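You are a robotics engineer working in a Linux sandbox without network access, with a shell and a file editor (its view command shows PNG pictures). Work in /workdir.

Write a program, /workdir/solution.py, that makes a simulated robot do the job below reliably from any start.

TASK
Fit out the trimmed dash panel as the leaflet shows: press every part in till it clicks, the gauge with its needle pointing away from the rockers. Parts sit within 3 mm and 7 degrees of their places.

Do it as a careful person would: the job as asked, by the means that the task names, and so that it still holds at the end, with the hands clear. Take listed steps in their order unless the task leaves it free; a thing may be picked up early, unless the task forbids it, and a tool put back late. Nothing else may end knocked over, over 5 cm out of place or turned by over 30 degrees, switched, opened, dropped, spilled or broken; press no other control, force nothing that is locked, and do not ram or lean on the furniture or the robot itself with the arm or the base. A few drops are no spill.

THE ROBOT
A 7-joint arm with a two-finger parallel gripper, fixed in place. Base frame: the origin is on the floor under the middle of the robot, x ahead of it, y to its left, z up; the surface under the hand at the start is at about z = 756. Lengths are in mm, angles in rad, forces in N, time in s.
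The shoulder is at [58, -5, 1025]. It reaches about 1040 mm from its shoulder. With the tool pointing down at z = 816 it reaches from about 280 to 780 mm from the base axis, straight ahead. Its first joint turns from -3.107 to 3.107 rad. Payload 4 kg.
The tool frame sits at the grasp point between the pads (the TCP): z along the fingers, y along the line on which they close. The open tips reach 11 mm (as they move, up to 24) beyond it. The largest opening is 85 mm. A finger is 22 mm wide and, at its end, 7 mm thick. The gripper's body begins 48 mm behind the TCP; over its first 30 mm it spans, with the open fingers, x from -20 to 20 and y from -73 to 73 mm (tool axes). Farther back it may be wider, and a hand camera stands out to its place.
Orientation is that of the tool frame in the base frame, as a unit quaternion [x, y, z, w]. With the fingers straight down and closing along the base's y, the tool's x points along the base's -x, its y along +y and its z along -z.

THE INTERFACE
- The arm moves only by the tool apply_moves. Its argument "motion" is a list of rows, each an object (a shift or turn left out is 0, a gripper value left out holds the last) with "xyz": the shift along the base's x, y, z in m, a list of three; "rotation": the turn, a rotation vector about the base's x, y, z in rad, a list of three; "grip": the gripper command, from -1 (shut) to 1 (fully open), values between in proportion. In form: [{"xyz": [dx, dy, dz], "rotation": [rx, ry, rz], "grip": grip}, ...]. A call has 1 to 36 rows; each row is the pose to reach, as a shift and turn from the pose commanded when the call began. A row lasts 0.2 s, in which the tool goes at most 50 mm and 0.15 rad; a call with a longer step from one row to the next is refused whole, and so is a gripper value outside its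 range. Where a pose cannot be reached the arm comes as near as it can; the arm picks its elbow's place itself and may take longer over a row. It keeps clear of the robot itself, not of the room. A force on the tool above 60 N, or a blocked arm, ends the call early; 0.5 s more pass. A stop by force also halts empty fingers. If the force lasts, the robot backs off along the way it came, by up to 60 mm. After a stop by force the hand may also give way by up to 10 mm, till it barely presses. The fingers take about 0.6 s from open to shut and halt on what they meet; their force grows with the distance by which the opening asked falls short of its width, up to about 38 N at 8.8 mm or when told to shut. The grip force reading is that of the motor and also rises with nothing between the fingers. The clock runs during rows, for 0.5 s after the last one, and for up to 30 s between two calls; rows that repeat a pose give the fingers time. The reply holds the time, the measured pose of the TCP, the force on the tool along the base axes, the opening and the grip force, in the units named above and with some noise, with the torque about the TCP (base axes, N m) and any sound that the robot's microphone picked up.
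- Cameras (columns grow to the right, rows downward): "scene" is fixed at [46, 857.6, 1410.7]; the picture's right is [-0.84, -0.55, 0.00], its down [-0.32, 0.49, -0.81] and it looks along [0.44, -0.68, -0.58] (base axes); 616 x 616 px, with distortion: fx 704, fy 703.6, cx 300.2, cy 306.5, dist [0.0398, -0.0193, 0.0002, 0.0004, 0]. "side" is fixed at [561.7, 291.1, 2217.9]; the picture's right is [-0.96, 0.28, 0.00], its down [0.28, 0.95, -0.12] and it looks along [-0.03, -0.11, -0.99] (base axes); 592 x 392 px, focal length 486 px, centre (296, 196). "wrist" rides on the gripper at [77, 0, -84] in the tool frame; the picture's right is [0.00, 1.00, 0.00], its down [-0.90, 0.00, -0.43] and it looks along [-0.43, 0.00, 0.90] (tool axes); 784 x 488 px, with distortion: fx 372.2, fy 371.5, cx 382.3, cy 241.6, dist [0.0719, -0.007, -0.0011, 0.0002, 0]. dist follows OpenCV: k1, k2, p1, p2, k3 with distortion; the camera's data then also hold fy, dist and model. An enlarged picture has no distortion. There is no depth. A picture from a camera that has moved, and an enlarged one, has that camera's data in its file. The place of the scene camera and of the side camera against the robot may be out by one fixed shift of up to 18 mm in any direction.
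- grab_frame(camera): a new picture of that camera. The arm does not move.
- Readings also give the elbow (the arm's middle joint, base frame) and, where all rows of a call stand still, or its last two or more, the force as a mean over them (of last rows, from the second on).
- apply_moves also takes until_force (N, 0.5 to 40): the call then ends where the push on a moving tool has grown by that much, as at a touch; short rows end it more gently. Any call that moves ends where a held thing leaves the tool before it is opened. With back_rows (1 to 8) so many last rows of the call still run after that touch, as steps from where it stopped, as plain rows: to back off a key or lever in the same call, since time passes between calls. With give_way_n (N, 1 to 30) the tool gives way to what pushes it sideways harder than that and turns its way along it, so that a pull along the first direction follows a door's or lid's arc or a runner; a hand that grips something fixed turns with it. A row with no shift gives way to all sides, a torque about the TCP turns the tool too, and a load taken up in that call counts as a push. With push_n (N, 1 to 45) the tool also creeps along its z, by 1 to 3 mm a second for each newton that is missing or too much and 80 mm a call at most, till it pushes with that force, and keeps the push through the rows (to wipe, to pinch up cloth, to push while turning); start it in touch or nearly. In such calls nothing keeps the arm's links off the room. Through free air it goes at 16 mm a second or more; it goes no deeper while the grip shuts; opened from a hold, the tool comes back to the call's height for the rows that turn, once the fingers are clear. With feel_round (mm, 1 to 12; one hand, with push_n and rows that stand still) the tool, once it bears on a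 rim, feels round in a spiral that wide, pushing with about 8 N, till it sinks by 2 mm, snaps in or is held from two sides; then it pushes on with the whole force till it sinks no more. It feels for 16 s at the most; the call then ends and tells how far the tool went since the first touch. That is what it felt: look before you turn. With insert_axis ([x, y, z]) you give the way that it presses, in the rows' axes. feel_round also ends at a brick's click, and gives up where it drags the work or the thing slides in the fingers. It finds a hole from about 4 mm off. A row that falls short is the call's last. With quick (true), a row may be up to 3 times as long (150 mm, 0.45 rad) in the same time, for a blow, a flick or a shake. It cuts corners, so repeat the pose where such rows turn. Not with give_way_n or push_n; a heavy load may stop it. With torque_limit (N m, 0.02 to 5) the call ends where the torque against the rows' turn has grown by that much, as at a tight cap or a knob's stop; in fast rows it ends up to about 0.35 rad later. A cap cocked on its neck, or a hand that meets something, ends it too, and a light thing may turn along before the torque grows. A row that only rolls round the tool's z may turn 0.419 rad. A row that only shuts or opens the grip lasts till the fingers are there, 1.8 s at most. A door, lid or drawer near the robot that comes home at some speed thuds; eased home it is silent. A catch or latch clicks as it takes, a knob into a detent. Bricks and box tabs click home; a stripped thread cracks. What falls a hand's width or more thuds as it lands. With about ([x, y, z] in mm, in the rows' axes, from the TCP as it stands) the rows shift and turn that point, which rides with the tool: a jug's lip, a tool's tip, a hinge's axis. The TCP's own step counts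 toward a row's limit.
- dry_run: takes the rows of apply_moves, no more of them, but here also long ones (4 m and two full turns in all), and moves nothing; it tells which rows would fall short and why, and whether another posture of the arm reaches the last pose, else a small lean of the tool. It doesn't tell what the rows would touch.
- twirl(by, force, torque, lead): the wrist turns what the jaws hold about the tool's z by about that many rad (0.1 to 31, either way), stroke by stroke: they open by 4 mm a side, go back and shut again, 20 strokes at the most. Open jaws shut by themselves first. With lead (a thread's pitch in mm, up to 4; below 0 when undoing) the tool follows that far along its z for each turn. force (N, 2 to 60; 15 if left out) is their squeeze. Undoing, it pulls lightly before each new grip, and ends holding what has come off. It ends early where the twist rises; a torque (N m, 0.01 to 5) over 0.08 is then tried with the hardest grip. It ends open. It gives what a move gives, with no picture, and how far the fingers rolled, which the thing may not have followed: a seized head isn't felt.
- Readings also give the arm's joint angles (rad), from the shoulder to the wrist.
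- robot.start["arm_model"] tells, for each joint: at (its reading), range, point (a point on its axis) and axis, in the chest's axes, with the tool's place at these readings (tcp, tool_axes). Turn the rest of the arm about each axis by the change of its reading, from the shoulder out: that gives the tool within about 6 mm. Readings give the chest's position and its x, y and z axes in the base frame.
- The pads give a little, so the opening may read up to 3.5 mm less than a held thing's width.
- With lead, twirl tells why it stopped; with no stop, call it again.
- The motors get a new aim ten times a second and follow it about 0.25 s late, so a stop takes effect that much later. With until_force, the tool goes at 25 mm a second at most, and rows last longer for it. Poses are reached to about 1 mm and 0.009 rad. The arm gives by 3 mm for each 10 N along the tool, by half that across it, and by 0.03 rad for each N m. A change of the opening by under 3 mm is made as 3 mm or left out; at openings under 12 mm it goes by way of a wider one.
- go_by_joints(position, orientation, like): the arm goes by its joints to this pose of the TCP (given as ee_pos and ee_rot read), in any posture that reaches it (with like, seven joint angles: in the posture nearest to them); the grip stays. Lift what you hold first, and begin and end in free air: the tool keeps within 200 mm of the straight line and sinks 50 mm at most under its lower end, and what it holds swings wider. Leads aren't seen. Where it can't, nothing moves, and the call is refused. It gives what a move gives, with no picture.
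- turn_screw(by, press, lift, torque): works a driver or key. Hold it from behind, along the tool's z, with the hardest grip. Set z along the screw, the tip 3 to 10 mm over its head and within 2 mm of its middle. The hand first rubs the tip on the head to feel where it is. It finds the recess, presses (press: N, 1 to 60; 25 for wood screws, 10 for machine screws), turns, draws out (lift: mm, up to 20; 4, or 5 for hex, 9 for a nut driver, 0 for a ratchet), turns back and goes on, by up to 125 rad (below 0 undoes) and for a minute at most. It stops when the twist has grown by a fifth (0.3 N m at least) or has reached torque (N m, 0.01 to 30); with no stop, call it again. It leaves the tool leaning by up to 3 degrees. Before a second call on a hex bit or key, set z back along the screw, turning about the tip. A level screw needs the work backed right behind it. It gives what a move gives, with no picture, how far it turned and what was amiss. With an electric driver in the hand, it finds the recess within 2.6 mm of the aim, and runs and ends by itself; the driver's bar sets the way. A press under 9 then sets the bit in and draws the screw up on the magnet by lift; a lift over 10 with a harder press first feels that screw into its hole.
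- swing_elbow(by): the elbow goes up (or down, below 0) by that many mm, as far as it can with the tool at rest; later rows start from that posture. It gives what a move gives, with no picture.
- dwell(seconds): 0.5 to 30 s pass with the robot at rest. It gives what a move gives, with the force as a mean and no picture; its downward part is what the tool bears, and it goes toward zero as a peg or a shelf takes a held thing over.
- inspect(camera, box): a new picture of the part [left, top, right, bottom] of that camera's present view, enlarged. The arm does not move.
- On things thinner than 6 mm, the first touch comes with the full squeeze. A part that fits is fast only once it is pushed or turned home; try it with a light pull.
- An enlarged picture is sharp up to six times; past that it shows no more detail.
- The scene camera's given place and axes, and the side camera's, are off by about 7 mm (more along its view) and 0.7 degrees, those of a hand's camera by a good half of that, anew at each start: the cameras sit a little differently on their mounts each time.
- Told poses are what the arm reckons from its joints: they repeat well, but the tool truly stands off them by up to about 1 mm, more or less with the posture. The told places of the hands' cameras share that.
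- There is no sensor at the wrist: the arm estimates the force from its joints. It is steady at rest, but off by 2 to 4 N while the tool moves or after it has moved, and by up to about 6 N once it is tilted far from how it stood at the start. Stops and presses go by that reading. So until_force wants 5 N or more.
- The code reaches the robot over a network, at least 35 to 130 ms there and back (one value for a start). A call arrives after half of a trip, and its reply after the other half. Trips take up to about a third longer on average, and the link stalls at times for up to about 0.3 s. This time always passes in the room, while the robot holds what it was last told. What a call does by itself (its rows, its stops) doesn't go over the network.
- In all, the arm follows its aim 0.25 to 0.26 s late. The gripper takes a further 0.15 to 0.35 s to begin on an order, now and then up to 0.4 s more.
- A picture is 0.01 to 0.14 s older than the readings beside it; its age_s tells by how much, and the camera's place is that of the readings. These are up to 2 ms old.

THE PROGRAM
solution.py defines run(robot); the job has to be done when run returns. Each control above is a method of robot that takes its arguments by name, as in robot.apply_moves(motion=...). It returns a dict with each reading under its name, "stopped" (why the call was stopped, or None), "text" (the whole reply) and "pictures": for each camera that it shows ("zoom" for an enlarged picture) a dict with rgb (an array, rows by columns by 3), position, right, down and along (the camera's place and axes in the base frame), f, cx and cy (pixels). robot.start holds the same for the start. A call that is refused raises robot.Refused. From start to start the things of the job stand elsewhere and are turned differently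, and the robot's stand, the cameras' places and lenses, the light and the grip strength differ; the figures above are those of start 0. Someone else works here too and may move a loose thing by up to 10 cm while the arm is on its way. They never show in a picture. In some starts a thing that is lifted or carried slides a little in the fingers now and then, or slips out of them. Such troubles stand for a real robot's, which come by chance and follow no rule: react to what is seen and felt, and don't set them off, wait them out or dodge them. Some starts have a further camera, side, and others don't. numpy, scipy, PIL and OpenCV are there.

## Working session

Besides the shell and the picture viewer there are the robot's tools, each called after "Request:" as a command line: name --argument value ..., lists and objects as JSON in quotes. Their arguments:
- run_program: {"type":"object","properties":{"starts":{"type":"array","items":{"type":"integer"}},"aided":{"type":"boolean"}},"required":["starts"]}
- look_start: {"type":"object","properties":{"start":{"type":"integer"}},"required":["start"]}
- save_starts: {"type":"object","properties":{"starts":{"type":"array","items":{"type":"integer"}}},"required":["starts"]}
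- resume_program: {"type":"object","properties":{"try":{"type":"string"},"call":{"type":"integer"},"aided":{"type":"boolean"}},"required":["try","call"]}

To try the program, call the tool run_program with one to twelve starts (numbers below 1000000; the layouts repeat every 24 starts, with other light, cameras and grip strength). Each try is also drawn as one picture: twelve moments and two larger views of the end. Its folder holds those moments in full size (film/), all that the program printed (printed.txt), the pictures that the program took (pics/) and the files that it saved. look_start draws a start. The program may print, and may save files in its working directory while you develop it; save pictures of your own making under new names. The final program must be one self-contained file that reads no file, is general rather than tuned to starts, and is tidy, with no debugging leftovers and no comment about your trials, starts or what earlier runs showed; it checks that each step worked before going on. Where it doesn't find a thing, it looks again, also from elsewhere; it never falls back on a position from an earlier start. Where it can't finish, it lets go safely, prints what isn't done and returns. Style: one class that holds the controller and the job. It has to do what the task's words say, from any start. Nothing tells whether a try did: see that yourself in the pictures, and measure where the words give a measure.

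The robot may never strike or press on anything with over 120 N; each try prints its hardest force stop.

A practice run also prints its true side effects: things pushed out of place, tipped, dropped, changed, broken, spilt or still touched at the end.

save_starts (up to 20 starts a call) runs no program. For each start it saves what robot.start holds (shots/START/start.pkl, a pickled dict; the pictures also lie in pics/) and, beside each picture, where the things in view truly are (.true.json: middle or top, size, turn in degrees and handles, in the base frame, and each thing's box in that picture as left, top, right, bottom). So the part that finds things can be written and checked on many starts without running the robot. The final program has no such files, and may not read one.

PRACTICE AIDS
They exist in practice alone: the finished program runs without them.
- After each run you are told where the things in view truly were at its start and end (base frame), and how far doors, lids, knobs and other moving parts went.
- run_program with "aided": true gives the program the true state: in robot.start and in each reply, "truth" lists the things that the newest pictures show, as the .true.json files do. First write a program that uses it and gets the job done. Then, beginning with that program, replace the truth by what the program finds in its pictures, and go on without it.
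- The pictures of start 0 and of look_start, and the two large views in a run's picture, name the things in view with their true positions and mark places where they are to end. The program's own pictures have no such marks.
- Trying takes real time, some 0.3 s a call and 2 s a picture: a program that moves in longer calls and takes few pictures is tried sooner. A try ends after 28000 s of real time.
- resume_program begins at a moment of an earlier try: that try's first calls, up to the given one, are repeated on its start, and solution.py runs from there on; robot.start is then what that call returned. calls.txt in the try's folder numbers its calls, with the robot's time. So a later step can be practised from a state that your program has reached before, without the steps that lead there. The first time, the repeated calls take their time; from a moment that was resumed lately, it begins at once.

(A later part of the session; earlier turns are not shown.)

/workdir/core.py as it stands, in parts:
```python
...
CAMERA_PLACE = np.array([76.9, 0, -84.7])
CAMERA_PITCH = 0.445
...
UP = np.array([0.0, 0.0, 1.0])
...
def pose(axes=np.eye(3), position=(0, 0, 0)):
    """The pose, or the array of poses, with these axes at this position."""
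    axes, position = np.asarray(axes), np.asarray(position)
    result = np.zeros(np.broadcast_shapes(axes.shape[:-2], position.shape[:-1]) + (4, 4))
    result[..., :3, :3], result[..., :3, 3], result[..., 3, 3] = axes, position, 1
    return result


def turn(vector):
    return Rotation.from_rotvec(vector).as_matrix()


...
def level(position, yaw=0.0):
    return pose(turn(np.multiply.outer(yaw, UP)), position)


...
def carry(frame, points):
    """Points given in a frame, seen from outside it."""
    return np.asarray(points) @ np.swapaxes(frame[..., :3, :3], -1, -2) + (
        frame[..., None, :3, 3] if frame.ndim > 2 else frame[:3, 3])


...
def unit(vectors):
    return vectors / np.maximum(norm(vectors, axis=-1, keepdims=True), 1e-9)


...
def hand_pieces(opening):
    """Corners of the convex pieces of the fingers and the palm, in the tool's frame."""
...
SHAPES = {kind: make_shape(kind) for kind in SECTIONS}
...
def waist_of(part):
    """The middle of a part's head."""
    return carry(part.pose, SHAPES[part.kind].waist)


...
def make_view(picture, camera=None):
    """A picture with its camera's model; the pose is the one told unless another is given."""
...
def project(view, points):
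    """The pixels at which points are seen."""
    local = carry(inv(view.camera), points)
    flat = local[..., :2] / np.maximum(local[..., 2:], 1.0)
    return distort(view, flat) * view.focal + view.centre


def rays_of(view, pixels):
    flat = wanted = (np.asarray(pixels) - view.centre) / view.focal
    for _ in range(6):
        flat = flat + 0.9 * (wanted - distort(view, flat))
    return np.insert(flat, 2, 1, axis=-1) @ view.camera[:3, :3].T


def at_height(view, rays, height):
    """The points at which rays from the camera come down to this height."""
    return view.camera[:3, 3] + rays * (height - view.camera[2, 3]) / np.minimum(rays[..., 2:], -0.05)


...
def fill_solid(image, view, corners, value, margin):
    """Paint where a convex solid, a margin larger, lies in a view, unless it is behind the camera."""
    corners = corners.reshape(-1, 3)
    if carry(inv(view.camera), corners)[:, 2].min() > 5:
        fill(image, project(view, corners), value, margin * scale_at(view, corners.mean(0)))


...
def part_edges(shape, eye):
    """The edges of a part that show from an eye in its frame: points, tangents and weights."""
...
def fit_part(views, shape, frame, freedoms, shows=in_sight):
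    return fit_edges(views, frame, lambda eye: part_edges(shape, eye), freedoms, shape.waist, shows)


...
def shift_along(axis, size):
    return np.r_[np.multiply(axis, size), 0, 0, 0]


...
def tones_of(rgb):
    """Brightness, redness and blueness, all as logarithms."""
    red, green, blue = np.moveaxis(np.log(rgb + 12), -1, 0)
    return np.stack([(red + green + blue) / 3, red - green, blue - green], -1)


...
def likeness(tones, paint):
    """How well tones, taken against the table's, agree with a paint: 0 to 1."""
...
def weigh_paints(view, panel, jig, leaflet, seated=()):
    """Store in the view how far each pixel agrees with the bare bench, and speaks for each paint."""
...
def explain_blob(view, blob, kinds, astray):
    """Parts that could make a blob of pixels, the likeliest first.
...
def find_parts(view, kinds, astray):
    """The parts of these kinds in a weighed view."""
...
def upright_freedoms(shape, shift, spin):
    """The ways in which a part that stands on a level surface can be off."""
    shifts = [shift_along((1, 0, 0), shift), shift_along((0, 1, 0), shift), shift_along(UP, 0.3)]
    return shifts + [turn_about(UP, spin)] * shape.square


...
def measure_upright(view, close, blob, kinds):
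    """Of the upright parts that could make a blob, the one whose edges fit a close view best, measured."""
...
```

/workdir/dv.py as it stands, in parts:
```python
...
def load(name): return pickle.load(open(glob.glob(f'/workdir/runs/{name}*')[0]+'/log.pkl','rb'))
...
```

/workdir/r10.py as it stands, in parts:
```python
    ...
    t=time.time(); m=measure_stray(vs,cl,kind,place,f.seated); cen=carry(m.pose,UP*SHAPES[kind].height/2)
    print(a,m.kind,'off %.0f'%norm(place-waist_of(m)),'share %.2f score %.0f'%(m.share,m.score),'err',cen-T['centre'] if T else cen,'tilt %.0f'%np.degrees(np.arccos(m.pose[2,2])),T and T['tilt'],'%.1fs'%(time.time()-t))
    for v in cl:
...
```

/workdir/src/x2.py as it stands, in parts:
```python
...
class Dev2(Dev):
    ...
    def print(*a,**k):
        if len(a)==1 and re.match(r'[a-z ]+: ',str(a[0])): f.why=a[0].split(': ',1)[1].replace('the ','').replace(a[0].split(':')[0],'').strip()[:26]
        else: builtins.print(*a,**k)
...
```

Request:
run_program --starts '[72001,72003,72005,72007,72009,72011,72013,72015,72017,72019,72021,72023]'

```text
start 72001: the program ran to its end; ended at 550 s after 392 calls; force stops 0; side effects: none; picture: runs/026_start72001/film.png
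truly, at the start (base frame, mm): round air vent middle [233.0, 315.0, 754.0], turned -12.0 degrees; round air vent middle [366.0, 575.0, 754.0], turned 81.0 degrees; round gauge middle [622.0, 93.0, 755.0], turned 45.0 degrees; orange horn button middle [630.0, 178.0, 754.0], turned -95.0 degrees; white accessory port middle [789.0, -67.0, 753.0], turned 138.0 degrees; cable grommet middle [178.0, 534.0, 749.0], turned 89.0 degrees; cable grommet middle [511.0, 468.0, 749.0], turned -35.0 degrees; white push clip middle [295.0, 613.0, 751.0], turned -38.0 degrees; white push clip middle [235.0, 631.0, 751.0], turned 92.0 degrees; white push clip middle [307.0, 516.0, 751.0], turned -5.0 degrees; white push clip middle [320.0, 238.0, 751.0], turned 108.0 degrees; red pilot lens middle [829.0, 16.0, 753.0], turned 128.0 degrees; red rocker middle [752.0, 47.0, 755.0], turned -120.0 degrees; yellow pilot lens middle [779.0, -10.0, 753.0], turned 90.0 degrees; yellow rocker middle [673.0, -83.0, 755.0], turned 96.0 degrees; green pilot lens middle [836.0, 272.0, 753.0], turned -176.0 degrees
truly, at the end (base frame, mm): round air vent middle [416.0, 412.0, 786.0], turned -12.0 degrees; round air vent middle [555.0, 274.0, 786.0], turned 81.0 degrees; round gauge middle [489.0, 347.0, 784.0], turned -45.0 degrees; orange horn button middle [368.0, 378.0, 789.0], turned -95.0 degrees; white accessory port middle [521.0, 226.0, 786.0], turned 160.0 degrees; cable grommet middle [487.0, 196.0, 789.0], turned 91.0 degrees; cable grommet middle [338.0, 344.0, 789.0], turned -32.0 degrees; white push clip middle [301.0, 361.0, 787.0], turned -65.0 degrees; white push clip middle [411.0, 471.0, 787.0], turned 92.0 degrees; white push clip middle [503.0, 158.0, 787.0], turned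 -4.0 degrees; white push clip middle [613.0, 269.0, 787.0], turned 108.0 degrees; red pilot lens middle [411.0, 349.0, 789.0], turned 129.0 degrees; red rocker middle [376.0, 314.0, 787.0], turned -45.0 degrees; yellow pilot lens middle [438.0, 322.0, 789.0], turned 82.0 degrees; yellow rocker middle [403.0, 287.0, 787.0], turned 135.0 degrees; green pilot lens middle [465.0, 296.0, 789.0], turned 176.0 degrees
All parts have clicked in.

start 72003: the program ran to its end; ended at 674 s after 414 calls; force stops 0; side effects: none; picture: runs/026_start72003/film.png
truly, at the start (base frame, mm): round air vent middle [247.0, 273.0, 754.0], turned -89.0 degrees; round air vent middle [266.0, 643.0, 754.0], turned 44.0 degrees; round gauge middle [870.0, 299.0, 755.0], turned -8.0 degrees; orange horn button middle [615.0, -82.0, 754.0], turned 56.0 degrees; white accessory port middle [665.0, 126.0, 753.0], turned -155.0 degrees; cable grommet middle [319.0, 568.0, 749.0], turned 88.0 degrees; cable grommet middle [61.0, 718.0, 749.0], turned 81.0 degrees; white push clip middle [42.0, 618.0, 751.0], turned -77.0 degrees; white push clip middle [230.0, 470.0, 751.0], turned -94.0 degrees; white push clip middle [135.0, 654.0, 751.0], turned 83.0 degrees; white push clip middle [123.0, 398.0, 751.0], turned 82.0 degrees; red pilot lens middle [405.0, 168.0, 753.0], turned -77.0 degrees; red rocker middle [806.0, 48.0, 755.0], turned 150.0 degrees; yellow pilot lens middle [489.0, 31.0, 753.0], turned -137.0 degrees; yellow rocker middle [765.0, 180.0, 755.0], turned 169.0 degrees; green pilot lens middle [577.0, 368.0, 753.0], turned 178.0 degrees
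truly, at the end (base frame, mm): round air vent middle [518.0, 310.0, 786.0], turned -90.0 degrees; round air vent middle [380.0, 448.0, 786.0], turned 44.0 degrees; round gauge middle [453.0, 383.0, 784.0], turned -45.0 degrees; orange horn button middle [332.0, 415.0, 789.0], turned 58.0 degrees; white accessory port middle [484.0, 262.0, 786.0], turned -141.0 degrees; cable grommet middle [450.0, 232.0, 789.0], turned 76.0 degrees; cable grommet middle [302.0, 381.0, 789.0], turned 65.0 degrees; white push clip middle [375.0, 507.0, 787.0], turned -79.0 degrees; white push clip middle [577.0, 305.0, 787.0], turned -115.0 degrees; white push clip middle [466.0, 194.0, 787.0], turned 85.0 degrees; white push clip middle [265.0, 397.0, 787.0], turned 103.0 degrees; red pilot lens middle [375.0, 386.0, 789.0], turned -76.0 degrees; red rocker middle [339.0, 350.0, 787.0], turned 135.0 degrees; yellow pilot lens middle [402.0, 359.0, 789.0], turned -136.0 degrees; yellow rocker middle [366.0, 323.0, 787.0], turned 135.0 degrees; green pilot lens middle [428.0, 332.0, 789.0], turned 160.0 degrees
grommet: the grommet is no longer where it was
All parts have clicked in.

start 72005: the program ran to its end; ended at 563 s after 390 calls; force stops 0; side effects: none; picture: runs/026_start72005/film.png
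truly, at the start (base frame, mm): round air vent middle [627.0, -18.0, 754.0], turned -15.0 degrees; round air vent middle [702.0, -69.0, 754.0], turned 39.0 degrees; round gauge middle [163.0, -197.0, 755.0], turned 2.0 degrees; orange horn button middle [360.0, -460.0, 754.0], turned 143.0 degrees; white accessory port middle [101.0, -740.0, 753.0], turned 30.0 degrees; cable grommet middle [681.0, -309.0, 749.0], turned -115.0 degrees; cable grommet middle [413.0, -115.0, 749.0], turned -161.0 degrees; white push clip middle [501.0, -148.0, 751.0], turned -3.0 degrees; white push clip middle [433.0, 72.0, 751.0], turned 39.0 degrees; white push clip middle [455.0, -389.0, 751.0], turned 175.0 degrees; white push clip middle [526.0, -53.0, 751.0], turned -108.0 degrees; red pilot lens middle [-75.0, -454.0, 753.0], turned 51.0 degrees; red rocker middle [8.0, -664.0, 755.0], turned 173.0 degrees; yellow pilot lens middle [225.0, -496.0, 753.0], turned -79.0 degrees; yellow rocker middle [273.0, -120.0, 755.0], turned 176.0 degrees; green pilot lens middle [195.0, -525.0, 753.0], turned 10.0 degrees
truly, at the end (base frame, mm): round air vent middle [274.0, -413.0, 786.0], turned -17.0 degrees; round air vent middle [412.0, -275.0, 786.0], turned 39.0 degrees; round gauge middle [347.0, -347.0, 784.0], turned -133.0 degrees; orange horn button middle [378.0, -227.0, 789.0], turned 143.0 degrees; white accessory port middle [226.0, -379.0, 786.0], turned 37.0 degrees; cable grommet middle [344.0, -197.0, 789.0], turned -115.0 degrees; cable grommet middle [196.0, -345.0, 789.0], turned -163.0 degrees; white push clip middle [361.0, -159.0, 787.0], turned -55.0 degrees; white push clip middle [158.0, -362.0, 787.0], turned 36.0 degrees; white push clip middle [471.0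, -270.0, 787.0], turned 178.0 degrees; white push clip middle [269.0, -472.0, 787.0], turned -106.0 degrees; red pilot lens middle [349.0, -270.0, 789.0], turned 52.0 degrees; red rocker middle [314.0, -234.0, 787.0], turned -135.0 degrees; yellow pilot lens middle [322.0, -297.0, 789.0], turned -52.0 degrees; yellow rocker middle [287.0, -261.0, 787.0], turned -135.0 degrees; green pilot lens middle [296.0, -323.0, 789.0], turned 11.0 degrees
All parts have clicked in.

start 72007: the program ran to its end; ended at 609 s after 403 calls; force stops 0; side effects: none; picture: runs/026_start72007/film.png
truly, at the start (base frame, mm): round air vent middle [66.0, 450.0, 754.0], turned -123.0 degrees; round air vent middle [207.0, 651.0, 754.0], turned -144.0 degrees; round gauge middle [691.0, 145.0, 755.0], turned -178.0 degrees; orange horn button middle [472.0, 89.0, 754.0], turned 37.0 degrees; white accessory port middle [754.0, 52.0, 753.0], turned 29.0 degrees; cable grommet middle [122.0, 563.0, 749.0], turned 134.0 degrees; cable grommet middle [262.0, 522.0, 749.0], turned 40.0 degrees; white push clip middle [31.0, 624.0, 751.0], turned 0.0 degrees; white push clip middle [286.0, 645.0, 751.0], turned 64.0 degrees; white push clip middle [337.0, 187.0, 751.0], turned -126.0 degrees; white push clip middle [248.0, 272.0, 751.0], turned -45.0 degrees; red pilot lens middle [667.0, -71.0, 753.0], turned -13.0 degrees; red rocker middle [557.0, 422.0, 755.0], turned 75.0 degrees; yellow pilot lens middle [409.0, 181.0, 753.0], turned 106.0 degrees; yellow rocker middle [198.0, 333.0, 755.0], turned -92.0 degrees; green pilot lens middle [610.0, 178.0, 753.0], turned -47.0 degrees
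truly, at the end (base frame, mm): round air vent middle [519.0, 309.0, 786.0], turned -126.0 degrees; round air vent middle [380.0, 448.0, 786.0], turned -141.0 degrees; round gauge middle [453.0, 382.0, 784.0], turned -44.0 degrees; orange horn button middle [332.0, 414.0, 789.0], turned 39.0 degrees; white accessory port middle [485.0, 261.0, 786.0], turned 27.0 degrees; cable grommet middle [451.0, 232.0, 789.0], turned 136.0 degrees; cable grommet middle [302.0, 380.0, 789.0], turned 44.0 degrees; white push clip middle [467.0, 194.0, 787.0], turned 3.0 degrees; white push clip middle [375.0, 507.0, 787.0], turned 66.0 degrees; white push clip middle [577.0, 305.0, 787.0], turned -126.0 degrees; white push clip middle [265.0, 397.0, 787.0], turned -73.0 degrees; red pilot lens middle [375.0, 385.0, 789.0], turned -14.0 degrees; red rocker middle [340.0, 350.0, 787.0], turned 135.0 degrees; yellow pilot lens middle [402.0, 358.0, 789.0], turned 116.0 degrees; yellow rocker middle [367.0, 323.0, 787.0], turned -46.0 degrees; green pilot lens middle [429.0, 331.0, 789.0], turned -56.0 degrees
All parts have clicked in.

start 72009: the program ran to its end; ended at 977 s after 551 calls; force stops 0; side effects: none; picture: runs/026_start72009/film.png
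truly, at the start (base frame, mm): round air vent middle [792.0, 381.0, 754.0], turned 32.0 degrees; round air vent middle [605.0, 350.0, 754.0], turned -150.0 degrees; round gauge middle [380.0, -306.0, 755.0], turned 73.0 degrees; orange horn button middle [827.0, -253.0, 754.0], turned -102.0 degrees; white accessory port middle [650.0, -400.0, 753.0], turned 31.0 degrees; cable grommet middle [677.0, 511.0, 749.0], turned 41.0 degrees; cable grommet middle [387.0, 421.0, 749.0], turned 64.0 degrees; white push clip middle [512.0, 331.0, 751.0], turned -147.0 degrees; white push clip middle [485.0, 552.0, 751.0], turned 124.0 degrees; white push clip middle [585.0, 475.0, 751.0], turned 112.0 degrees; white push clip middle [395.0, 17.0, 751.0], turned 42.0 degrees; red pilot lens middle [693.0, -463.0, 753.0], turned -30.0 degrees; red rocker middle [368.0, -192.0, 755.0], turned 157.0 degrees; yellow pilot lens middle [523.0, -386.0, 753.0], turned 76.0 degrees; yellow rocker middle [718.0, -217.0, 755.0], turned 172.0 degrees; green pilot lens middle [701.0, -31.0, 753.0], turned 106.0 degrees
truly, at the end (base frame, mm): round air vent middle [586.0, 148.0, 786.0], turned 51.0 degrees; round air vent middle [586.0, -48.0, 786.0], turned -151.0 degrees; round gauge middle [591.0, 50.0, 784.0], turned -89.0 degrees; orange horn button middle [528.0, 158.0, 789.0], turned -101.0 degrees; white accessory port middle [528.0, -58.0, 786.0], turned 34.0 degrees; cable grommet middle [483.0, 155.0, 789.0], turned 2.0 degrees; cable grommet middle [483.0, -55.0, 789.0], turned 61.0 degrees; white push clip middle [624.0, -93.0, 787.0], turned -148.0 degrees; white push clip middle [468.0, -93.0, 787.0], turned 116.0 degrees; white push clip middle [468.0, 193.0,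 787.0], turned 130.0 degrees; white push clip middle [624.0, 193.0, 787.0], turned 43.0 degrees; red pilot lens middle [538.0, 107.0, 789.0], turned -28.0 degrees; red rocker middle [488.0, 107.0, 787.0], turned 90.0 degrees; yellow pilot lens middle [538.0, 69.0, 789.0], turned 79.0 degrees; yellow rocker middle [488.0, 69.0, 787.0], turned 90.0 degrees; green pilot lens middle [538.0, 31.0, 789.0], turned 108.0 degrees
green rocker: the green rocker has slipped
clip: the clip has slipped
All parts have clicked in.

start 72011: the program ran to its end; ended at 614 s after 402 calls; force stops 0; side effects: none; picture: runs/026_start72011/film.png
truly, at the start (base frame, mm): round air vent middle [230.0, 554.0, 754.0], turned -74.0 degrees; round air vent middle [288.0, 436.0, 754.0], turned 25.0 degrees; round gauge middle [744.0, 113.0, 755.0], turned 21.0 degrees; orange horn button middle [868.0, 108.0, 754.0], turned -48.0 degrees; white accessory port middle [701.0, -90.0, 753.0], turned -169.0 degrees; cable grommet middle [367.0, 575.0, 749.0], turned -26.0 degrees; cable grommet middle [162.0, 502.0, 749.0], turned -125.0 degrees; white push clip middle [335.0, 85.0, 751.0], turned 19.0 degrees; white push clip middle [211.0, 266.0, 751.0], turned 17.0 degrees; white push clip middle [231.0, 392.0, 751.0], turned 137.0 degrees; white push clip middle [232.0, 232.0, 751.0], turned -104.0 degrees; red pilot lens middle [489.0, 37.0, 753.0], turned 173.0 degrees; red rocker middle [337.0, 151.0, 755.0], turned 129.0 degrees; yellow pilot lens middle [631.0, 153.0, 753.0], turned 123.0 degrees; yellow rocker middle [570.0, -119.0, 755.0], turned 134.0 degrees; green pilot lens middle [300.0, 191.0, 753.0], turned 33.0 degrees
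truly, at the end (base frame, mm): round air vent middle [416.0, 342.0, 786.0], turned -72.0 degrees; round air vent middle [554.0, 203.0, 786.0], turned 27.0 degrees; round gauge middle [488.0, 276.0, 784.0], turned -42.0 degrees; orange horn button middle [368.0, 308.0, 789.0], turned -47.0 degrees; white accessory port middle [520.0, 155.0, 786.0], turned -143.0 degrees; cable grommet middle [338.0, 274.0, 789.0], turned -34.0 degrees; cable grommet middle [486.0, 126.0, 789.0], turned -117.0 degrees; white push clip middle [613.0, 198.0, 787.0], turned 22.0 degrees; white push clip middle [300.0, 290.0, 787.0], turned -5.0 degrees; white push clip middle [411.0, 401.0, 787.0], turned 138.0 degrees; white push clip middle [503.0, 88.0, 787.0], turned -104.0 degrees; red pilot lens middle [411.0, 279.0, 789.0], turned 175.0 degrees; red rocker middle [375.0, 244.0, 787.0], turned 135.0 degrees; yellow pilot lens middle [438.0, 252.0, 789.0], turned 154.0 degrees; yellow rocker middle [402.0, 217.0, 787.0], turned 134.0 degrees; green pilot lens middle [464.0, 225.0, 789.0], turned 12.0 degrees
All parts have clicked in.

start 72013: the program ran to its end; ended at 572 s after 400 calls; force stops 0; side effects: none; picture: runs/026_start72013/film.png
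truly, at the start (base frame, mm): round air vent middle [120.0, 621.0, 754.0], turned -104.0 degrees; round air vent middle [57.0, 470.0, 754.0], turned 114.0 degrees; round gauge middle [559.0, 158.0, 755.0], turned -170.0 degrees; orange horn button middle [604.0, 51.0, 754.0], turned -157.0 degrees; white accessory port middle [512.0, 465.0, 753.0], turned -133.0 degrees; cable grommet middle [-71.0, 597.0, 749.0], turned 29.0 degrees; cable grommet middle [405.0, 574.0, 749.0], turned -137.0 degrees; white push clip middle [170.0, 569.0, 751.0], turned 74.0 degrees; white push clip middle [185.0, 402.0, 751.0], turned 14.0 degrees; white push clip middle [151.0, 513.0, 751.0], turned 67.0 degrees; white push clip middle [264.0, 301.0, 751.0], turned 150.0 degrees; red pilot lens middle [460.0, 223.0, 753.0], turned 99.0 degrees; red rocker middle [342.0, 221.0, 755.0], turned 126.0 degrees; yellow pilot lens middle [703.0, 258.0, 753.0], turned 93.0 degrees; yellow rocker middle [207.0, 343.0, 755.0], turned 132.0 degrees; green pilot lens middle [627.0, 272.0, 753.0], turned 20.0 degrees
truly, at the end (base frame, mm): round air vent middle [309.0, 519.0, 786.0], turned -107.0 degrees; round air vent middle [448.0, 381.0, 786.0], turned 117.0 degrees; round gauge middle [382.0, 453.0, 784.0], turned -45.0 degrees; orange horn button middle [261.0, 485.0, 789.0], turned -158.0 degrees; white accessory port middle [414.0, 333.0, 786.0], turned -132.0 degrees; cable grommet middle [231.0, 451.0, 789.0], turned 28.0 degrees; cable grommet middle [380.0, 303.0, 789.0], turned -137.0 degrees; white push clip middle [304.0, 578.0, 787.0], turned 72.0 degrees; white push clip middle [396.0, 265.0, 787.0], turned 38.0 degrees; white push clip middle [194.0, 467.0, 787.0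], turned 66.0 degrees; white push clip middle [506.0, 376.0, 787.0], turned 153.0 degrees; red pilot lens middle [304.0, 456.0, 789.0], turned 99.0 degrees; red rocker middle [269.0, 420.0, 787.0], turned 135.0 degrees; yellow pilot lens middle [331.0, 429.0, 789.0], turned 141.0 degrees; yellow rocker middle [296.0, 394.0, 787.0], turned 135.0 degrees; green pilot lens middle [358.0, 402.0, 789.0], turned 8.0 degrees
All parts have clicked in.

start 72015: the program ran to its end; ended at 574 s after 403 calls; force stops 0; side effects: none; picture: runs/026_start72015/film.png
truly, at the start (base frame, mm): round air vent middle [157.0, 718.0, 754.0], turned -63.0 degrees; round air vent middle [228.0, 810.0, 754.0], turned -129.0 degrees; round gauge middle [605.0, 316.0, 755.0], turned 135.0 degrees; orange horn button middle [360.0, 244.0, 754.0], turned -105.0 degrees; white accessory port middle [648.0, 75.0, 753.0], turned 8.0 degrees; cable grommet middle [159.0, 607.0, 749.0], turned -7.0 degrees; cable grommet middle [208.0, 363.0, 749.0], turned -143.0 degrees; white push clip middle [158.0, 494.0, 751.0], turned 148.0 degrees; white push clip middle [118.0, 461.0, 751.0], turned 62.0 degrees; white push clip middle [224.0, 642.0, 751.0], turned 73.0 degrees; white push clip middle [278.0, 685.0, 751.0], turned 125.0 degrees; red pilot lens middle [401.0, 183.0, 753.0], turned -7.0 degrees; red rocker middle [626.0, 171.0, 755.0], turned 87.0 degrees; yellow pilot lens middle [423.0, 223.0, 753.0], turned 62.0 degrees; yellow rocker middle [269.0, 352.0, 755.0], turned -15.0 degrees; green pilot lens middle [644.0, 223.0, 753.0], turned 29.0 degrees
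truly, at the end (base frame, mm): round air vent middle [484.0, 415.0, 786.0], turned -62.0 degrees; round air vent middle [345.0, 554.0, 786.0], turned -129.0 degrees; round gauge middle [418.0, 488.0, 784.0], turned -45.0 degrees; orange horn button middle [297.0, 520.0, 789.0], turned -106.0 degrees; white accessory port middle [450.0, 367.0, 786.0], turned 9.0 degrees; cable grommet middle [267.0, 486.0, 789.0], turned -4.0 degrees; cable grommet middle [416.0, 338.0, 789.0], turned -137.0 degrees; white push clip middle [542.0, 410.0, 787.0], turned 149.0 degrees; white push clip middle [432.0, 300.0, 787.0], turned 60.0 degrees; white push clip middle [230.0, 502.0, 787.0], turned 102.0 degrees; white push clip middle [340.0, 613.0, 787.0], turned 128.0 degrees; red pilot lens middle [340.0, 491.0, 789.0], turned -9.0 degrees; red rocker middle [305.0, 456.0, 787.0], turned 135.0 degrees; yellow pilot lens middle [367.0, 464.0, 789.0], turned 59.0 degrees; yellow rocker middle [332.0, 429.0, 787.0], turned -45.0 degrees; green pilot lens middle [394.0, 437.0, 789.0], turned 27.0 degrees
All parts have clicked in.

start 72017: the program ran to its end; ended at 553 s after 402 calls; force stops 0; side effects: none; picture: runs/026_start72017/film.png
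truly, at the start (base frame, mm): round air vent middle [405.0, 497.0, 754.0], turned 23.0 degrees; round air vent middle [252.0, 542.0, 754.0], turned -69.0 degrees; round gauge middle [474.0, 76.0, 755.0], turned 86.0 degrees; orange horn button middle [762.0, 148.0, 754.0], turned -84.0 degrees; white accessory port middle [547.0, 43.0, 753.0], turned -146.0 degrees; cable grommet middle [596.0, 390.0, 749.0], turned -43.0 degrees; cable grommet middle [425.0, 596.0, 749.0], turned 76.0 degrees; white push clip middle [407.0, 180.0, 751.0], turned 86.0 degrees; white push clip middle [456.0, 632.0, 751.0], turned -81.0 degrees; white push clip middle [322.0, 503.0, 751.0], turned -142.0 degrees; white push clip middle [364.0, 214.0, 751.0], turned -78.0 degrees; red pilot lens middle [414.0, 116.0, 753.0], turned 74.0 degrees; red rocker middle [693.0, 14.0, 755.0], turned 87.0 degrees; yellow pilot lens middle [571.0, -3.0, 753.0], turned -92.0 degrees; yellow rocker middle [837.0, -173.0, 755.0], turned 10.0 degrees; green pilot lens middle [721.0, 108.0, 753.0], turned 112.0 degrees
truly, at the end (base frame, mm): round air vent middle [487.0, 341.0, 786.0], turned 22.0 degrees; round air vent middle [625.0, 203.0, 786.0], turned -69.0 degrees; round gauge middle [560.0, 276.0, 784.0], turned -45.0 degrees; orange horn button middle [439.0, 308.0, 789.0], turned -84.0 degrees; white accessory port middle [591.0, 155.0, 786.0], turned -149.0 degrees; cable grommet middle [409.0, 274.0, 789.0], turned -39.0 degrees; cable grommet middle [557.0, 125.0, 789.0], turned 78.0 degrees; white push clip middle [482.0, 400.0, 787.0], turned 89.0 degrees; white push clip middle [684.0, 198.0, 787.0], turned -100.0 degrees; white push clip middle [371.0, 290.0, 787.0],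 turned -170.0 degrees; white push clip middle [574.0, 88.0, 787.0], turned -129.0 degrees; red pilot lens middle [482.0, 279.0, 789.0], turned 79.0 degrees; red rocker middle [446.0, 243.0, 787.0], turned 135.0 degrees; yellow pilot lens middle [509.0, 252.0, 789.0], turned -94.0 degrees; yellow rocker middle [473.0, 216.0, 787.0], turned -46.0 degrees; green pilot lens middle [536.0, 225.0, 789.0], turned 110.0 degrees
All parts have clicked in.

start 72019: the program ran to its end; ended at 634 s after 409 calls; force stops 0; side effects: none; picture: runs/026_start72019/film.png
truly, at the start (base frame, mm): round air vent middle [109.0, 653.0, 754.0], turned -28.0 degrees; round air vent middle [322.0, 606.0, 754.0], turned -13.0 degrees; round gauge middle [671.0, 145.0, 755.0], turned -76.0 degrees; orange horn button middle [892.0, 37.0, 754.0], turned 103.0 degrees; white accessory port middle [744.0, 241.0, 753.0], turned 117.0 degrees; cable grommet middle [358.0, 242.0, 749.0], turned -155.0 degrees; cable grommet middle [287.0, 689.0, 749.0], turned 48.0 degrees; white push clip middle [137.0, 444.0, 751.0], turned 148.0 degrees; white push clip middle [289.0, 414.0, 751.0], turned 174.0 degrees; white push clip middle [431.0, 231.0, 751.0], turned 84.0 degrees; white push clip middle [202.0, 383.0, 751.0], turned -88.0 degrees; red pilot lens middle [734.0, 71.0, 753.0], turned 134.0 degrees; red rocker middle [533.0, 51.0, 755.0], turned 139.0 degrees; yellow pilot lens middle [844.0, 70.0, 753.0], turned -176.0 degrees; yellow rocker middle [766.0, 157.0, 755.0], turned -29.0 degrees; green pilot lens middle [662.0, 256.0, 753.0], turned -88.0 degrees
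truly, at the end (base frame, mm): round air vent middle [590.0, 309.0, 786.0], turned -29.0 degrees; round air vent middle [451.0, 448.0, 786.0], turned -13.0 degrees; round gauge middle [524.0, 382.0, 784.0], turned -45.0 degrees; orange horn button middle [403.0, 414.0, 789.0], turned 102.0 degrees; white accessory port middle [556.0, 261.0, 786.0], turned 120.0 degrees; cable grommet middle [373.0, 380.0, 789.0], turned -158.0 degrees; cable grommet middle [522.0, 231.0, 789.0], turned 53.0 degrees; white push clip middle [336.0, 396.0, 787.0], turned 100.0 degrees; white push clip middle [538.0, 194.0, 787.0], turned 175.0 degrees; white push clip middle [648.0, 304.0, 787.0], turned 79.0 degrees; white push clip middle [446.0, 507.0, 787.0], turned -87.0 degrees; red pilot lens middle [446.0, 385.0, 789.0], turned 134.0 degrees; red rocker middle [411.0, 350.0, 787.0], turned 135.0 degrees; yellow pilot lens middle [473.0, 358.0, 789.0], turned -177.0 degrees; yellow rocker middle [438.0, 323.0, 787.0], turned -45.0 degrees; green pilot lens middle [500.0, 331.0, 789.0], turned -86.0 degrees
All parts have clicked in.

start 72021: the program ran to its end; ended at 552 s after 391 calls; force stops 0; side effects: none; picture: runs/026_start72021/film.png
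truly, at the start (base frame, mm): round air vent middle [22.0, 427.0, 754.0], turned -84.0 degrees; round air vent middle [217.0, 547.0, 754.0], turned 125.0 degrees; round gauge middle [759.0, 350.0, 755.0], turned 168.0 degrees; orange horn button middle [418.0, 32.0, 754.0], turned 57.0 degrees; white accessory port middle [495.0, -37.0, 753.0], turned -80.0 degrees; cable grommet middle [184.0, 300.0, 749.0], turned -44.0 degrees; cable grommet middle [192.0, 634.0, 749.0], turned -10.0 degrees; white push clip middle [345.0, 581.0, 751.0], turned -10.0 degrees; white push clip middle [82.0, 594.0, 751.0], turned 93.0 degrees; white push clip middle [170.0, 509.0, 751.0], turned -110.0 degrees; white push clip middle [-16.0, 600.0, 751.0], turned 81.0 degrees; red pilot lens middle [312.0, 176.0, 753.0], turned -140.0 degrees; red rocker middle [588.0, 72.0, 755.0], turned -44.0 degrees; yellow pilot lens middle [381.0, 69.0, 753.0], turned 48.0 degrees; yellow rocker middle [562.0, 342.0, 755.0], turned -144.0 degrees; green pilot lens middle [328.0, 139.0, 753.0], turned -92.0 degrees
truly, at the end (base frame, mm): round air vent middle [448.0, 309.0, 786.0], turned -84.0 degrees; round air vent middle [309.0, 447.0, 786.0], turned 126.0 degrees; round gauge middle [382.0, 382.0, 784.0], turned -46.0 degrees; orange horn button middle [261.0, 413.0, 789.0], turned 56.0 degrees; white accessory port middle [414.0, 261.0, 786.0], turned -52.0 degrees; cable grommet middle [380.0, 231.0, 789.0], turned -42.0 degrees; cable grommet middle [231.0, 379.0, 789.0], turned -9.0 degrees; white push clip middle [506.0, 304.0, 787.0], turned -12.0 degrees; white push clip middle [304.0, 506.0, 787.0], turned 93.0 degrees; white push clip middle [194.0, 396.0, 787.0],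 turned -86.0 degrees; white push clip middle [396.0, 193.0, 787.0], turned 78.0 degrees; red pilot lens middle [304.0, 384.0, 789.0], turned -147.0 degrees; red rocker middle [269.0, 349.0, 787.0], turned -45.0 degrees; yellow pilot lens middle [331.0, 357.0, 789.0], turned 51.0 degrees; yellow rocker middle [296.0, 322.0, 787.0], turned 136.0 degrees; green pilot lens middle [358.0, 331.0, 789.0], turned -110.0 degrees
All parts have clicked in.

start 72023: the program ran to its end; ended at 598 s after 398 calls; force stops 0; side effects: none; picture: runs/026_start72023/film.png
truly, at the start (base frame, mm): round air vent middle [326.0, 535.0, 754.0], turned 111.0 degrees; round air vent middle [99.0, 598.0, 754.0], turned 156.0 degrees; round gauge middle [806.0, 123.0, 755.0], turned -18.0 degrees; orange horn button middle [664.0, 112.0, 754.0], turned -143.0 degrees; white accessory port middle [562.0, -129.0, 753.0], turned -117.0 degrees; cable grommet middle [218.0, 391.0, 749.0], turned 8.0 degrees; cable grommet middle [289.0, 165.0, 749.0], turned 172.0 degrees; white push clip middle [198.0, 515.0, 751.0], turned -76.0 degrees; white push clip middle [175.0, 261.0, 751.0], turned -72.0 degrees; white push clip middle [26.0, 447.0, 751.0], turned 180.0 degrees; white push clip middle [213.0, 228.0, 751.0], turned -70.0 degrees; red pilot lens middle [659.0, -25.0, 753.0], turned 41.0 degrees; red rocker middle [338.0, 128.0, 755.0], turned -4.0 degrees; yellow pilot lens middle [470.0, -17.0, 753.0], turned -19.0 degrees; yellow rocker middle [763.0, -31.0, 755.0], turned 88.0 degrees; green pilot lens middle [603.0, 14.0, 753.0], turned -73.0 degrees
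truly, at the end (base frame, mm): round air vent middle [518.0, 238.0, 786.0], turned 112.0 degrees; round air vent middle [380.0, 376.0, 786.0], turned 164.0 degrees; round gauge middle [452.0, 310.0, 784.0], turned -44.0 degrees; orange horn button middle [331.0, 342.0, 789.0], turned -146.0 degrees; white accessory port middle [484.0, 189.0, 786.0], turned -118.0 degrees; cable grommet middle [302.0, 308.0, 789.0], turned 6.0 degrees; cable grommet middle [450.0, 160.0, 789.0], turned 172.0 degrees; white push clip middle [375.0, 435.0, 787.0], turned -79.0 degrees; white push clip middle [577.0, 233.0, 787.0], turned -89.0 degrees; white push clip middle [467.0, 122.0, 787.0], turned -177.0 degrees; white push clip middle [264.0, 324.0, 787.0], turned -90.0 degrees; red pilot lens middle [375.0, 313.0, 789.0], turned 42.0 degrees; red rocker middle [339.0, 278.0, 787.0], turned -45.0 degrees; yellow pilot lens middle [402.0, 286.0, 789.0], turned -20.0 degrees; yellow rocker middle [366.0, 251.0, 787.0], turned 135.0 degrees; green pilot lens middle [428.0, 259.0, 789.0], turned -75.0 degrees
All parts have clicked in.
```

```bash
cd /workdir && cat > endm.py <<'EOF'
import glob,cv2,sys,numpy as np
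ims=[]
for r in sorted(glob.glob(f'runs/{sys.argv[1]}_*')):
    im=cv2.imread(r+'/film.png')[600:900,700:1220].copy(); cv2.putText(im,r.split('start')[1],(4,290),0,0.7,(0,255,0),2); ims.append(im)
while len(ims)%3: ims.append(0*ims[0])
cv2.imwrite('tmp/a.png',np.vstack([np.hstack(ims[i:i+3]) for i in range(0,len(ims),3)]))
EOF
python endm.py 026
```

```text
(no output)
```

View /workdir/tmp/a.png

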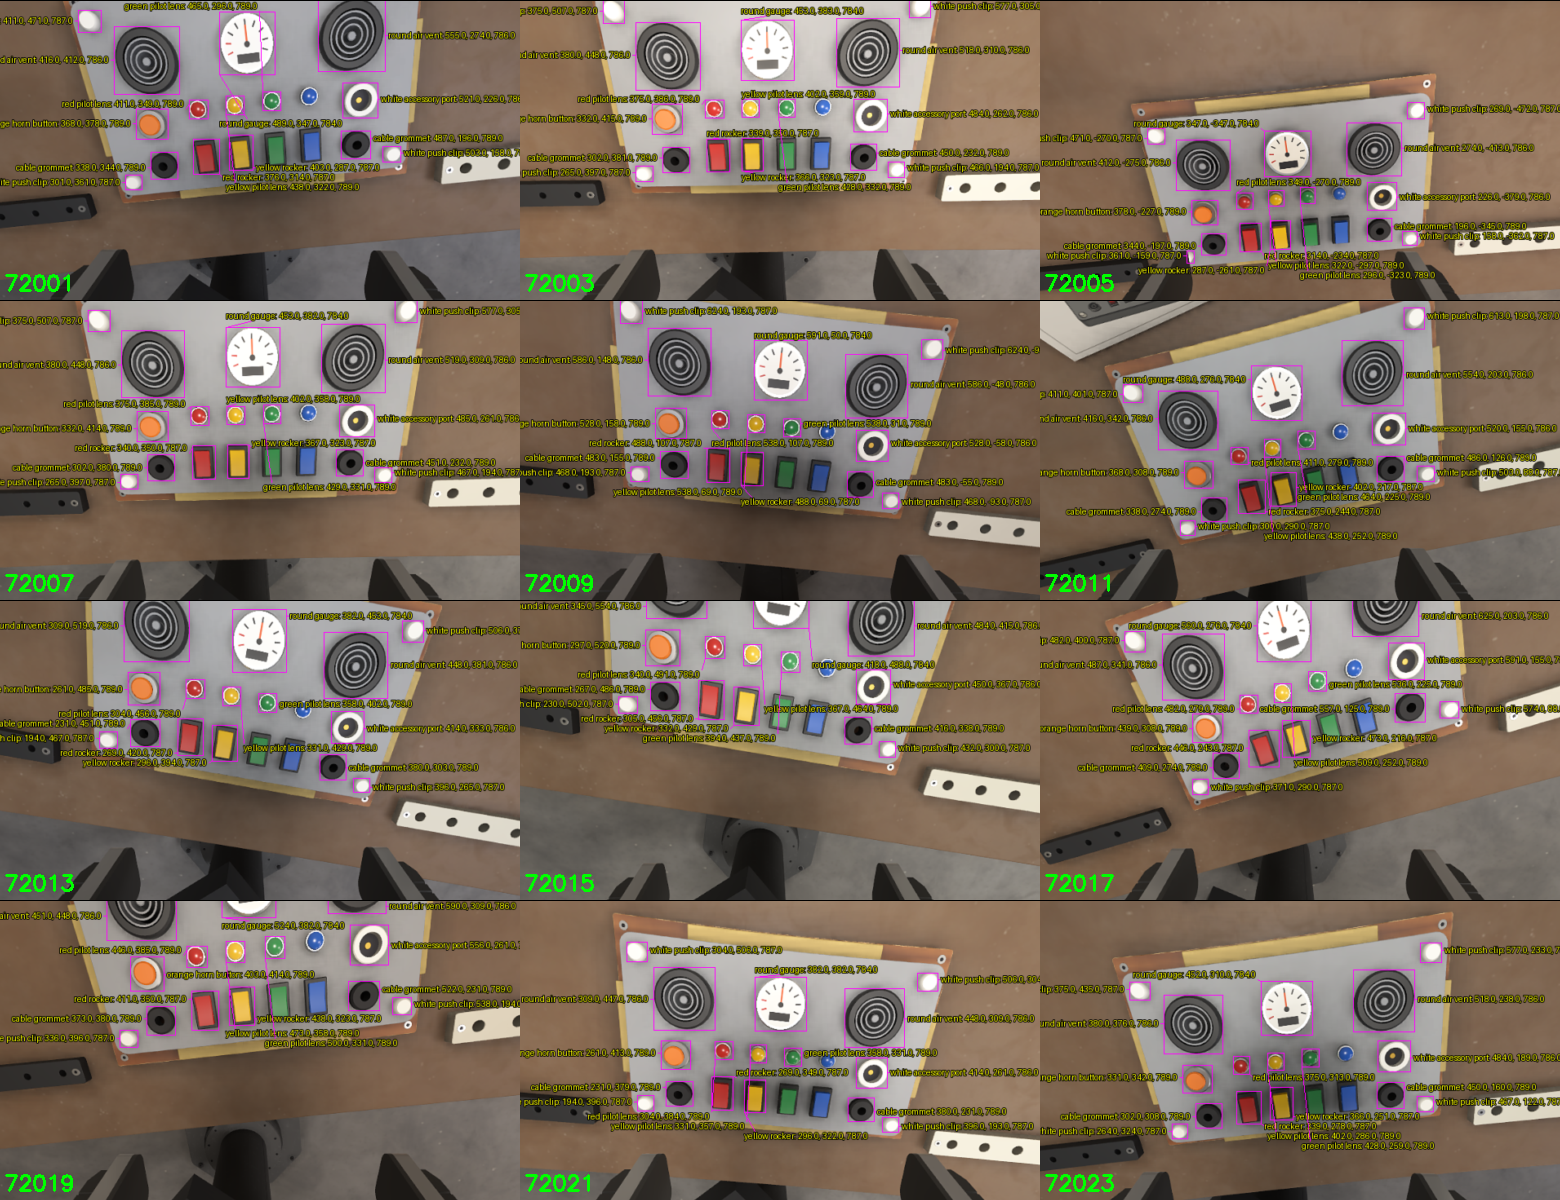

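```bash
cd /workdir && python - <<'EOF'
import glob,cv2,numpy as np,re
fs=sorted(glob.glob('runs/026_start72009/pics/*_zoom.png'))
print(len(fs))
ims=[]
sel=fs[27:45]+fs[-27:-10]
for f in sel:
    im=cv2.resize(cv2.imread(f),(196,122),interpolation=cv2.INTER_AREA); cv2.putText(im,f.split('/')[-1][:3],(2,12),0,0.45,(0,255,0),1); ims.append(im)
f=sorted(glob.glob('runs/026_start72011/film/*.png'))[-1]; im=cv2.imread(f); print(im.shape)
ims.append(cv2.resize(im[220:390,190:463],(196,122),interpolation=cv2.INTER_AREA))
while len(ims)%6: ims.append(0*ims[0])
cv2.imwrite('tmp/a.png',np.vstack([np.hstack(ims[i:i+6]) for i in range(0,len(ims),6)]))
EOF
```

```text
93
(400, 640, 3)
```

View /workdir/tmp/a.png

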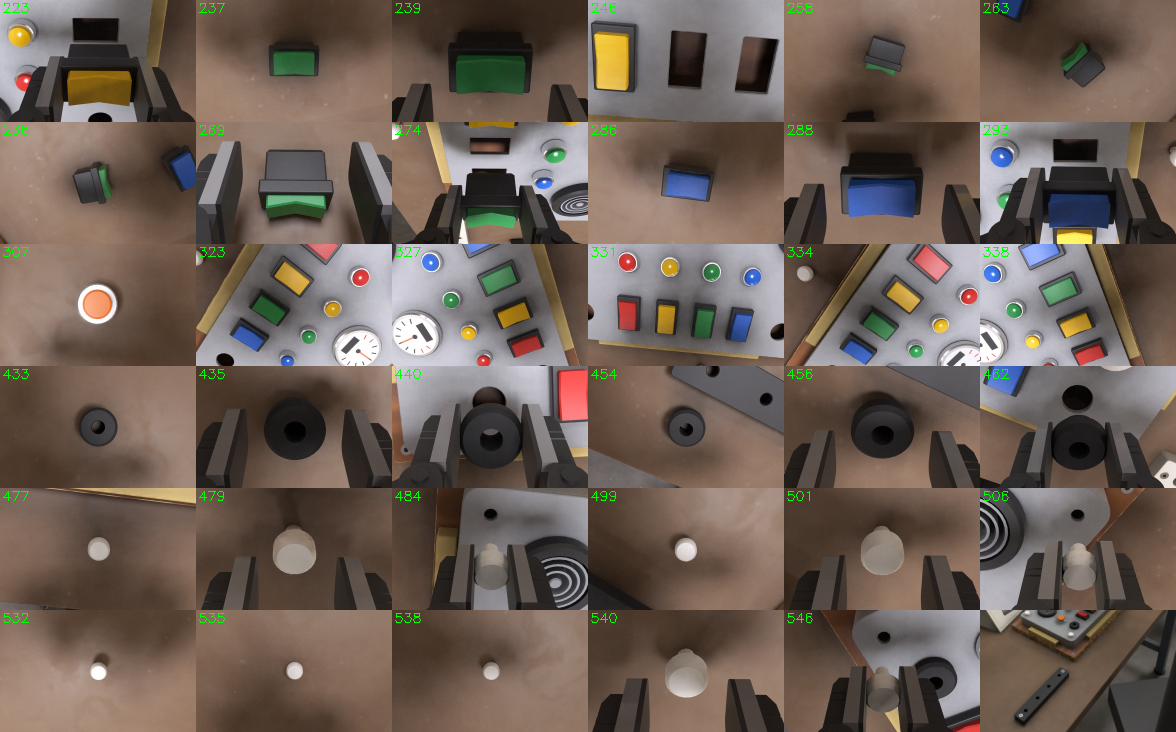

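```bash
cd /workdir && cat > s3.py <<'EOF'
import glob,cv2,json,sys
from core import *
R='runs/026_start72009/pics/'
def pic(f):
    d=json.load(open(f.replace('.png','.json'))); d['rgb']=cv2.imread(f)[...,::-1]; return d
fs=[f for f in sorted(glob.glob(R+'*_zoom.png')) if 300<int(f.split('/')[-1][:3])<425]
ims=[]
for f in fs:
    v=make_view(pic(f)); im=cv2.imread(f); P=np.array([827,-253,739.5]); w=P+SHAPES['horn'].waist
    c=project(v,w); txt=f.split('/')[-1][:3]
    if (c>0).all() and (c<v.size).all():
        o=likeness(tones_of(v.rgb)-np.median(tones_of(v.rgb),(0,1)),'orange')>.5
        if o.sum()>50:
            yy,xx=np.nonzero(o); t=at_height(v,rays_of(v,(np.median(xx),np.median(yy))),739.5+28)
            fr,sh=fit_part([v],SHAPES['horn'],level(t-28*UP),upright_freedoms(SHAPES['horn'],2,.1)+[shift_along(unit(t-v.camera[:3,3]),4)]); txt+=' %.2f'%sh; print(txt,fr[:3,3].round(1))
            if len(ims)==0:
                p,_,_=part_edges(SHAPES['horn'],carry(inv(fr),v.camera[:3,3])); big=im.copy()
                for q in project(v,carry(fr,p)): cv2.circle(big,tuple(np.round(q).astype(int).tolist()),0,(0,255,0),-1)
                big=cv2.getRectSubPix(big,(244,244),tuple(project(v,fr[:3,3]+20*UP).tolist()))
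    im=cv2.resize(im,(196,122),interpolation=cv2.INTER_AREA); cv2.putText(im,txt,(2,12),0,0.45,(0,255,0),1); ims.append(im)
while len(ims)%6: ims.append(0*ims[0])
M=np.vstack([np.hstack(ims[i:i+6]) for i in range(0,len(ims),6)])
side=np.zeros((M.shape[0],366,3),np.uint8); side[:366]=cv2.resize(big,(366,366))
f=sorted(glob.glob('runs/026_start72011/film/*.png'))[-1]; side[366:366+200]=cv2.resize(cv2.imread(f)[160:270,200:400],(366,200))[:M.shape[0]-366]
cv2.imwrite('tmp/a.png',np.hstack([M,side]))
EOF
python s3.py
```

```text
307 0.80 [ 827.9 -255.5  743.8]
388 0.71 [ 829.2 -254.7  742. ]
391 0.74 [ 827.6 -255.5  742.3]
394 0.71 [ 829.3 -254.7  741.5]
396 0.27 [ 836.7 -237.2  738.9]
```

View /workdir/tmp/a.png

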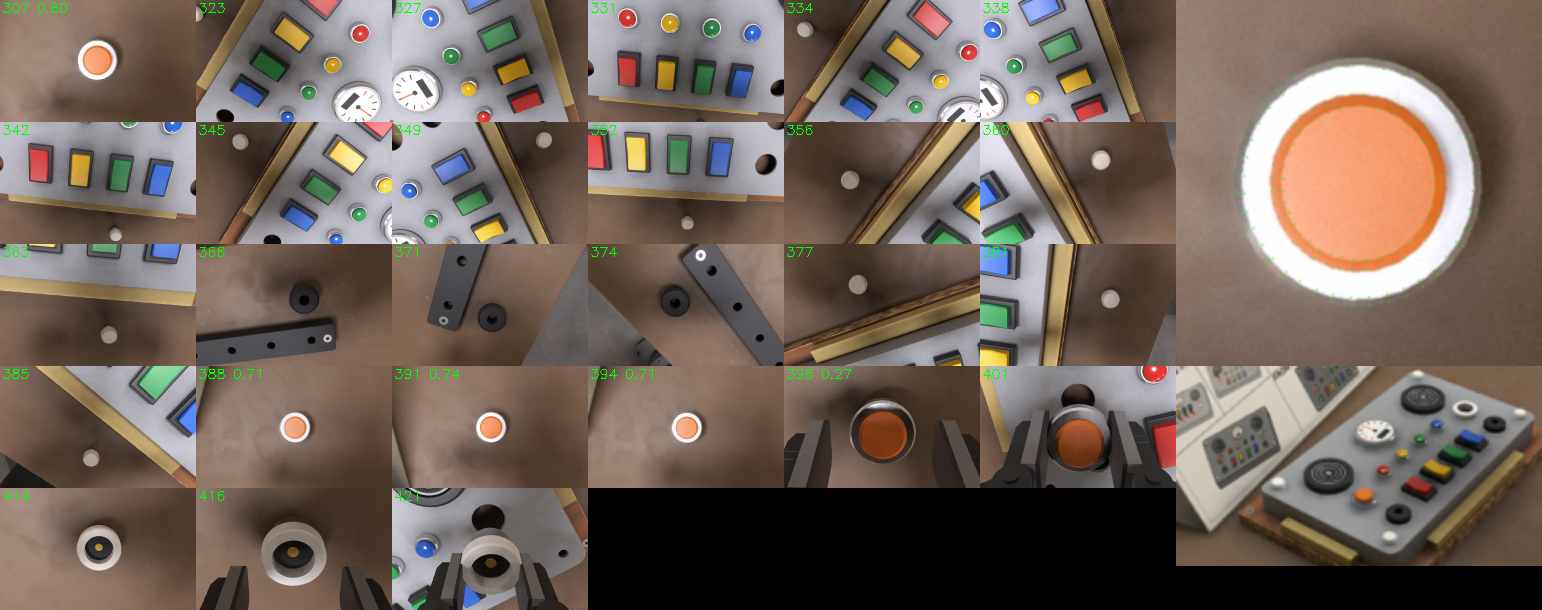

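```bash
cd /workdir && cat > s4.py <<'EOF'
import glob,cv2,json,sys
from core import *
R='runs/026_start72009/pics/'
def pic(f):
    d=json.load(open(f.replace('.png','.json'))); d['rgb']=np.ascontiguousarray(cv2.imread(f)[...,::-1]); return d
fs=sorted(glob.glob(R+'*.png')); i=fs.index(R+'307_zoom.png'); print(fs[i-1])
P=level((546,50,793.8),-np.pi/2)
v=make_view(pic(fs[i-1])); c=make_view(pic(fs[i]))
mount=pose(turn([0,-CAMERA_PITCH,0])@turn(np.pi/2*UP),CAMERA_PLACE); tool=v.camera@inv(mount)
for piece in hand_pieces(85): fill_solid(v.cover,v,carry(tool,piece),255,4)
weigh_paints(v,P,P,[],[])
kinds=['clip','grommet','horn','port']
found=find_parts(v,kinds,[]); print([(p.kind,round(float(p.score)),round(float(p.quality),2),round(float(p.seen),2),waist_of(p).round().tolist()) for p in found])
p=min(found,key=lambda p:norm(waist_of(p)-(827,-253,760)))
for g in explain_blob(v,p.blob,kinds,()):
    print(g.kind,'score %.0f q %.2f'%(g.score,g.quality),'share %.2f'%fit_part([c],SHAPES[g.kind],g.pose,upright_freedoms(SHAPES[g.kind],2,.12))[1])
m=measure_upright(v,c,p.blob,kinds); print(m.kind,m.share)
px=project(v,np.array([827.9,-255.5,772.])); t=tones_of(v.rgb); t=t-np.median(t[(v.cover==0)],0); print(t[int(px[1]),int(px[0])],v.rgb[int(px[1]),int(px[0])])
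EOF
python s4.py
```

```text
runs/026_start72009/pics/306_wrist.png
[('port', 678, 0.84, 0.99, [796.0, -92.0, 766.0]), ('port', 380, 0.57, 0.91, [787.0, -106.0, 766.0]), ('port', 226, 0.45, 1.0, [828.0, -255.0, 766.0]), ('port', 265, 0.61, 0.61, [778.0, -125.0, 766.0]), ('port', 432, 0.76, 0.63, [807.0, -78.0, 766.0]), ('port', 303, 0.49, 0.68, [790.0, -75.0, 766.0])]
port score 226 q 0.45 share 0.47
horn score 70 q 0.17 share 0.80
clip score 33 q 0.16 share 0.32
port 0.47180334122700496
[ 0.43002415  0.28797674 -0.22073126] [183. 108.  71.]
```

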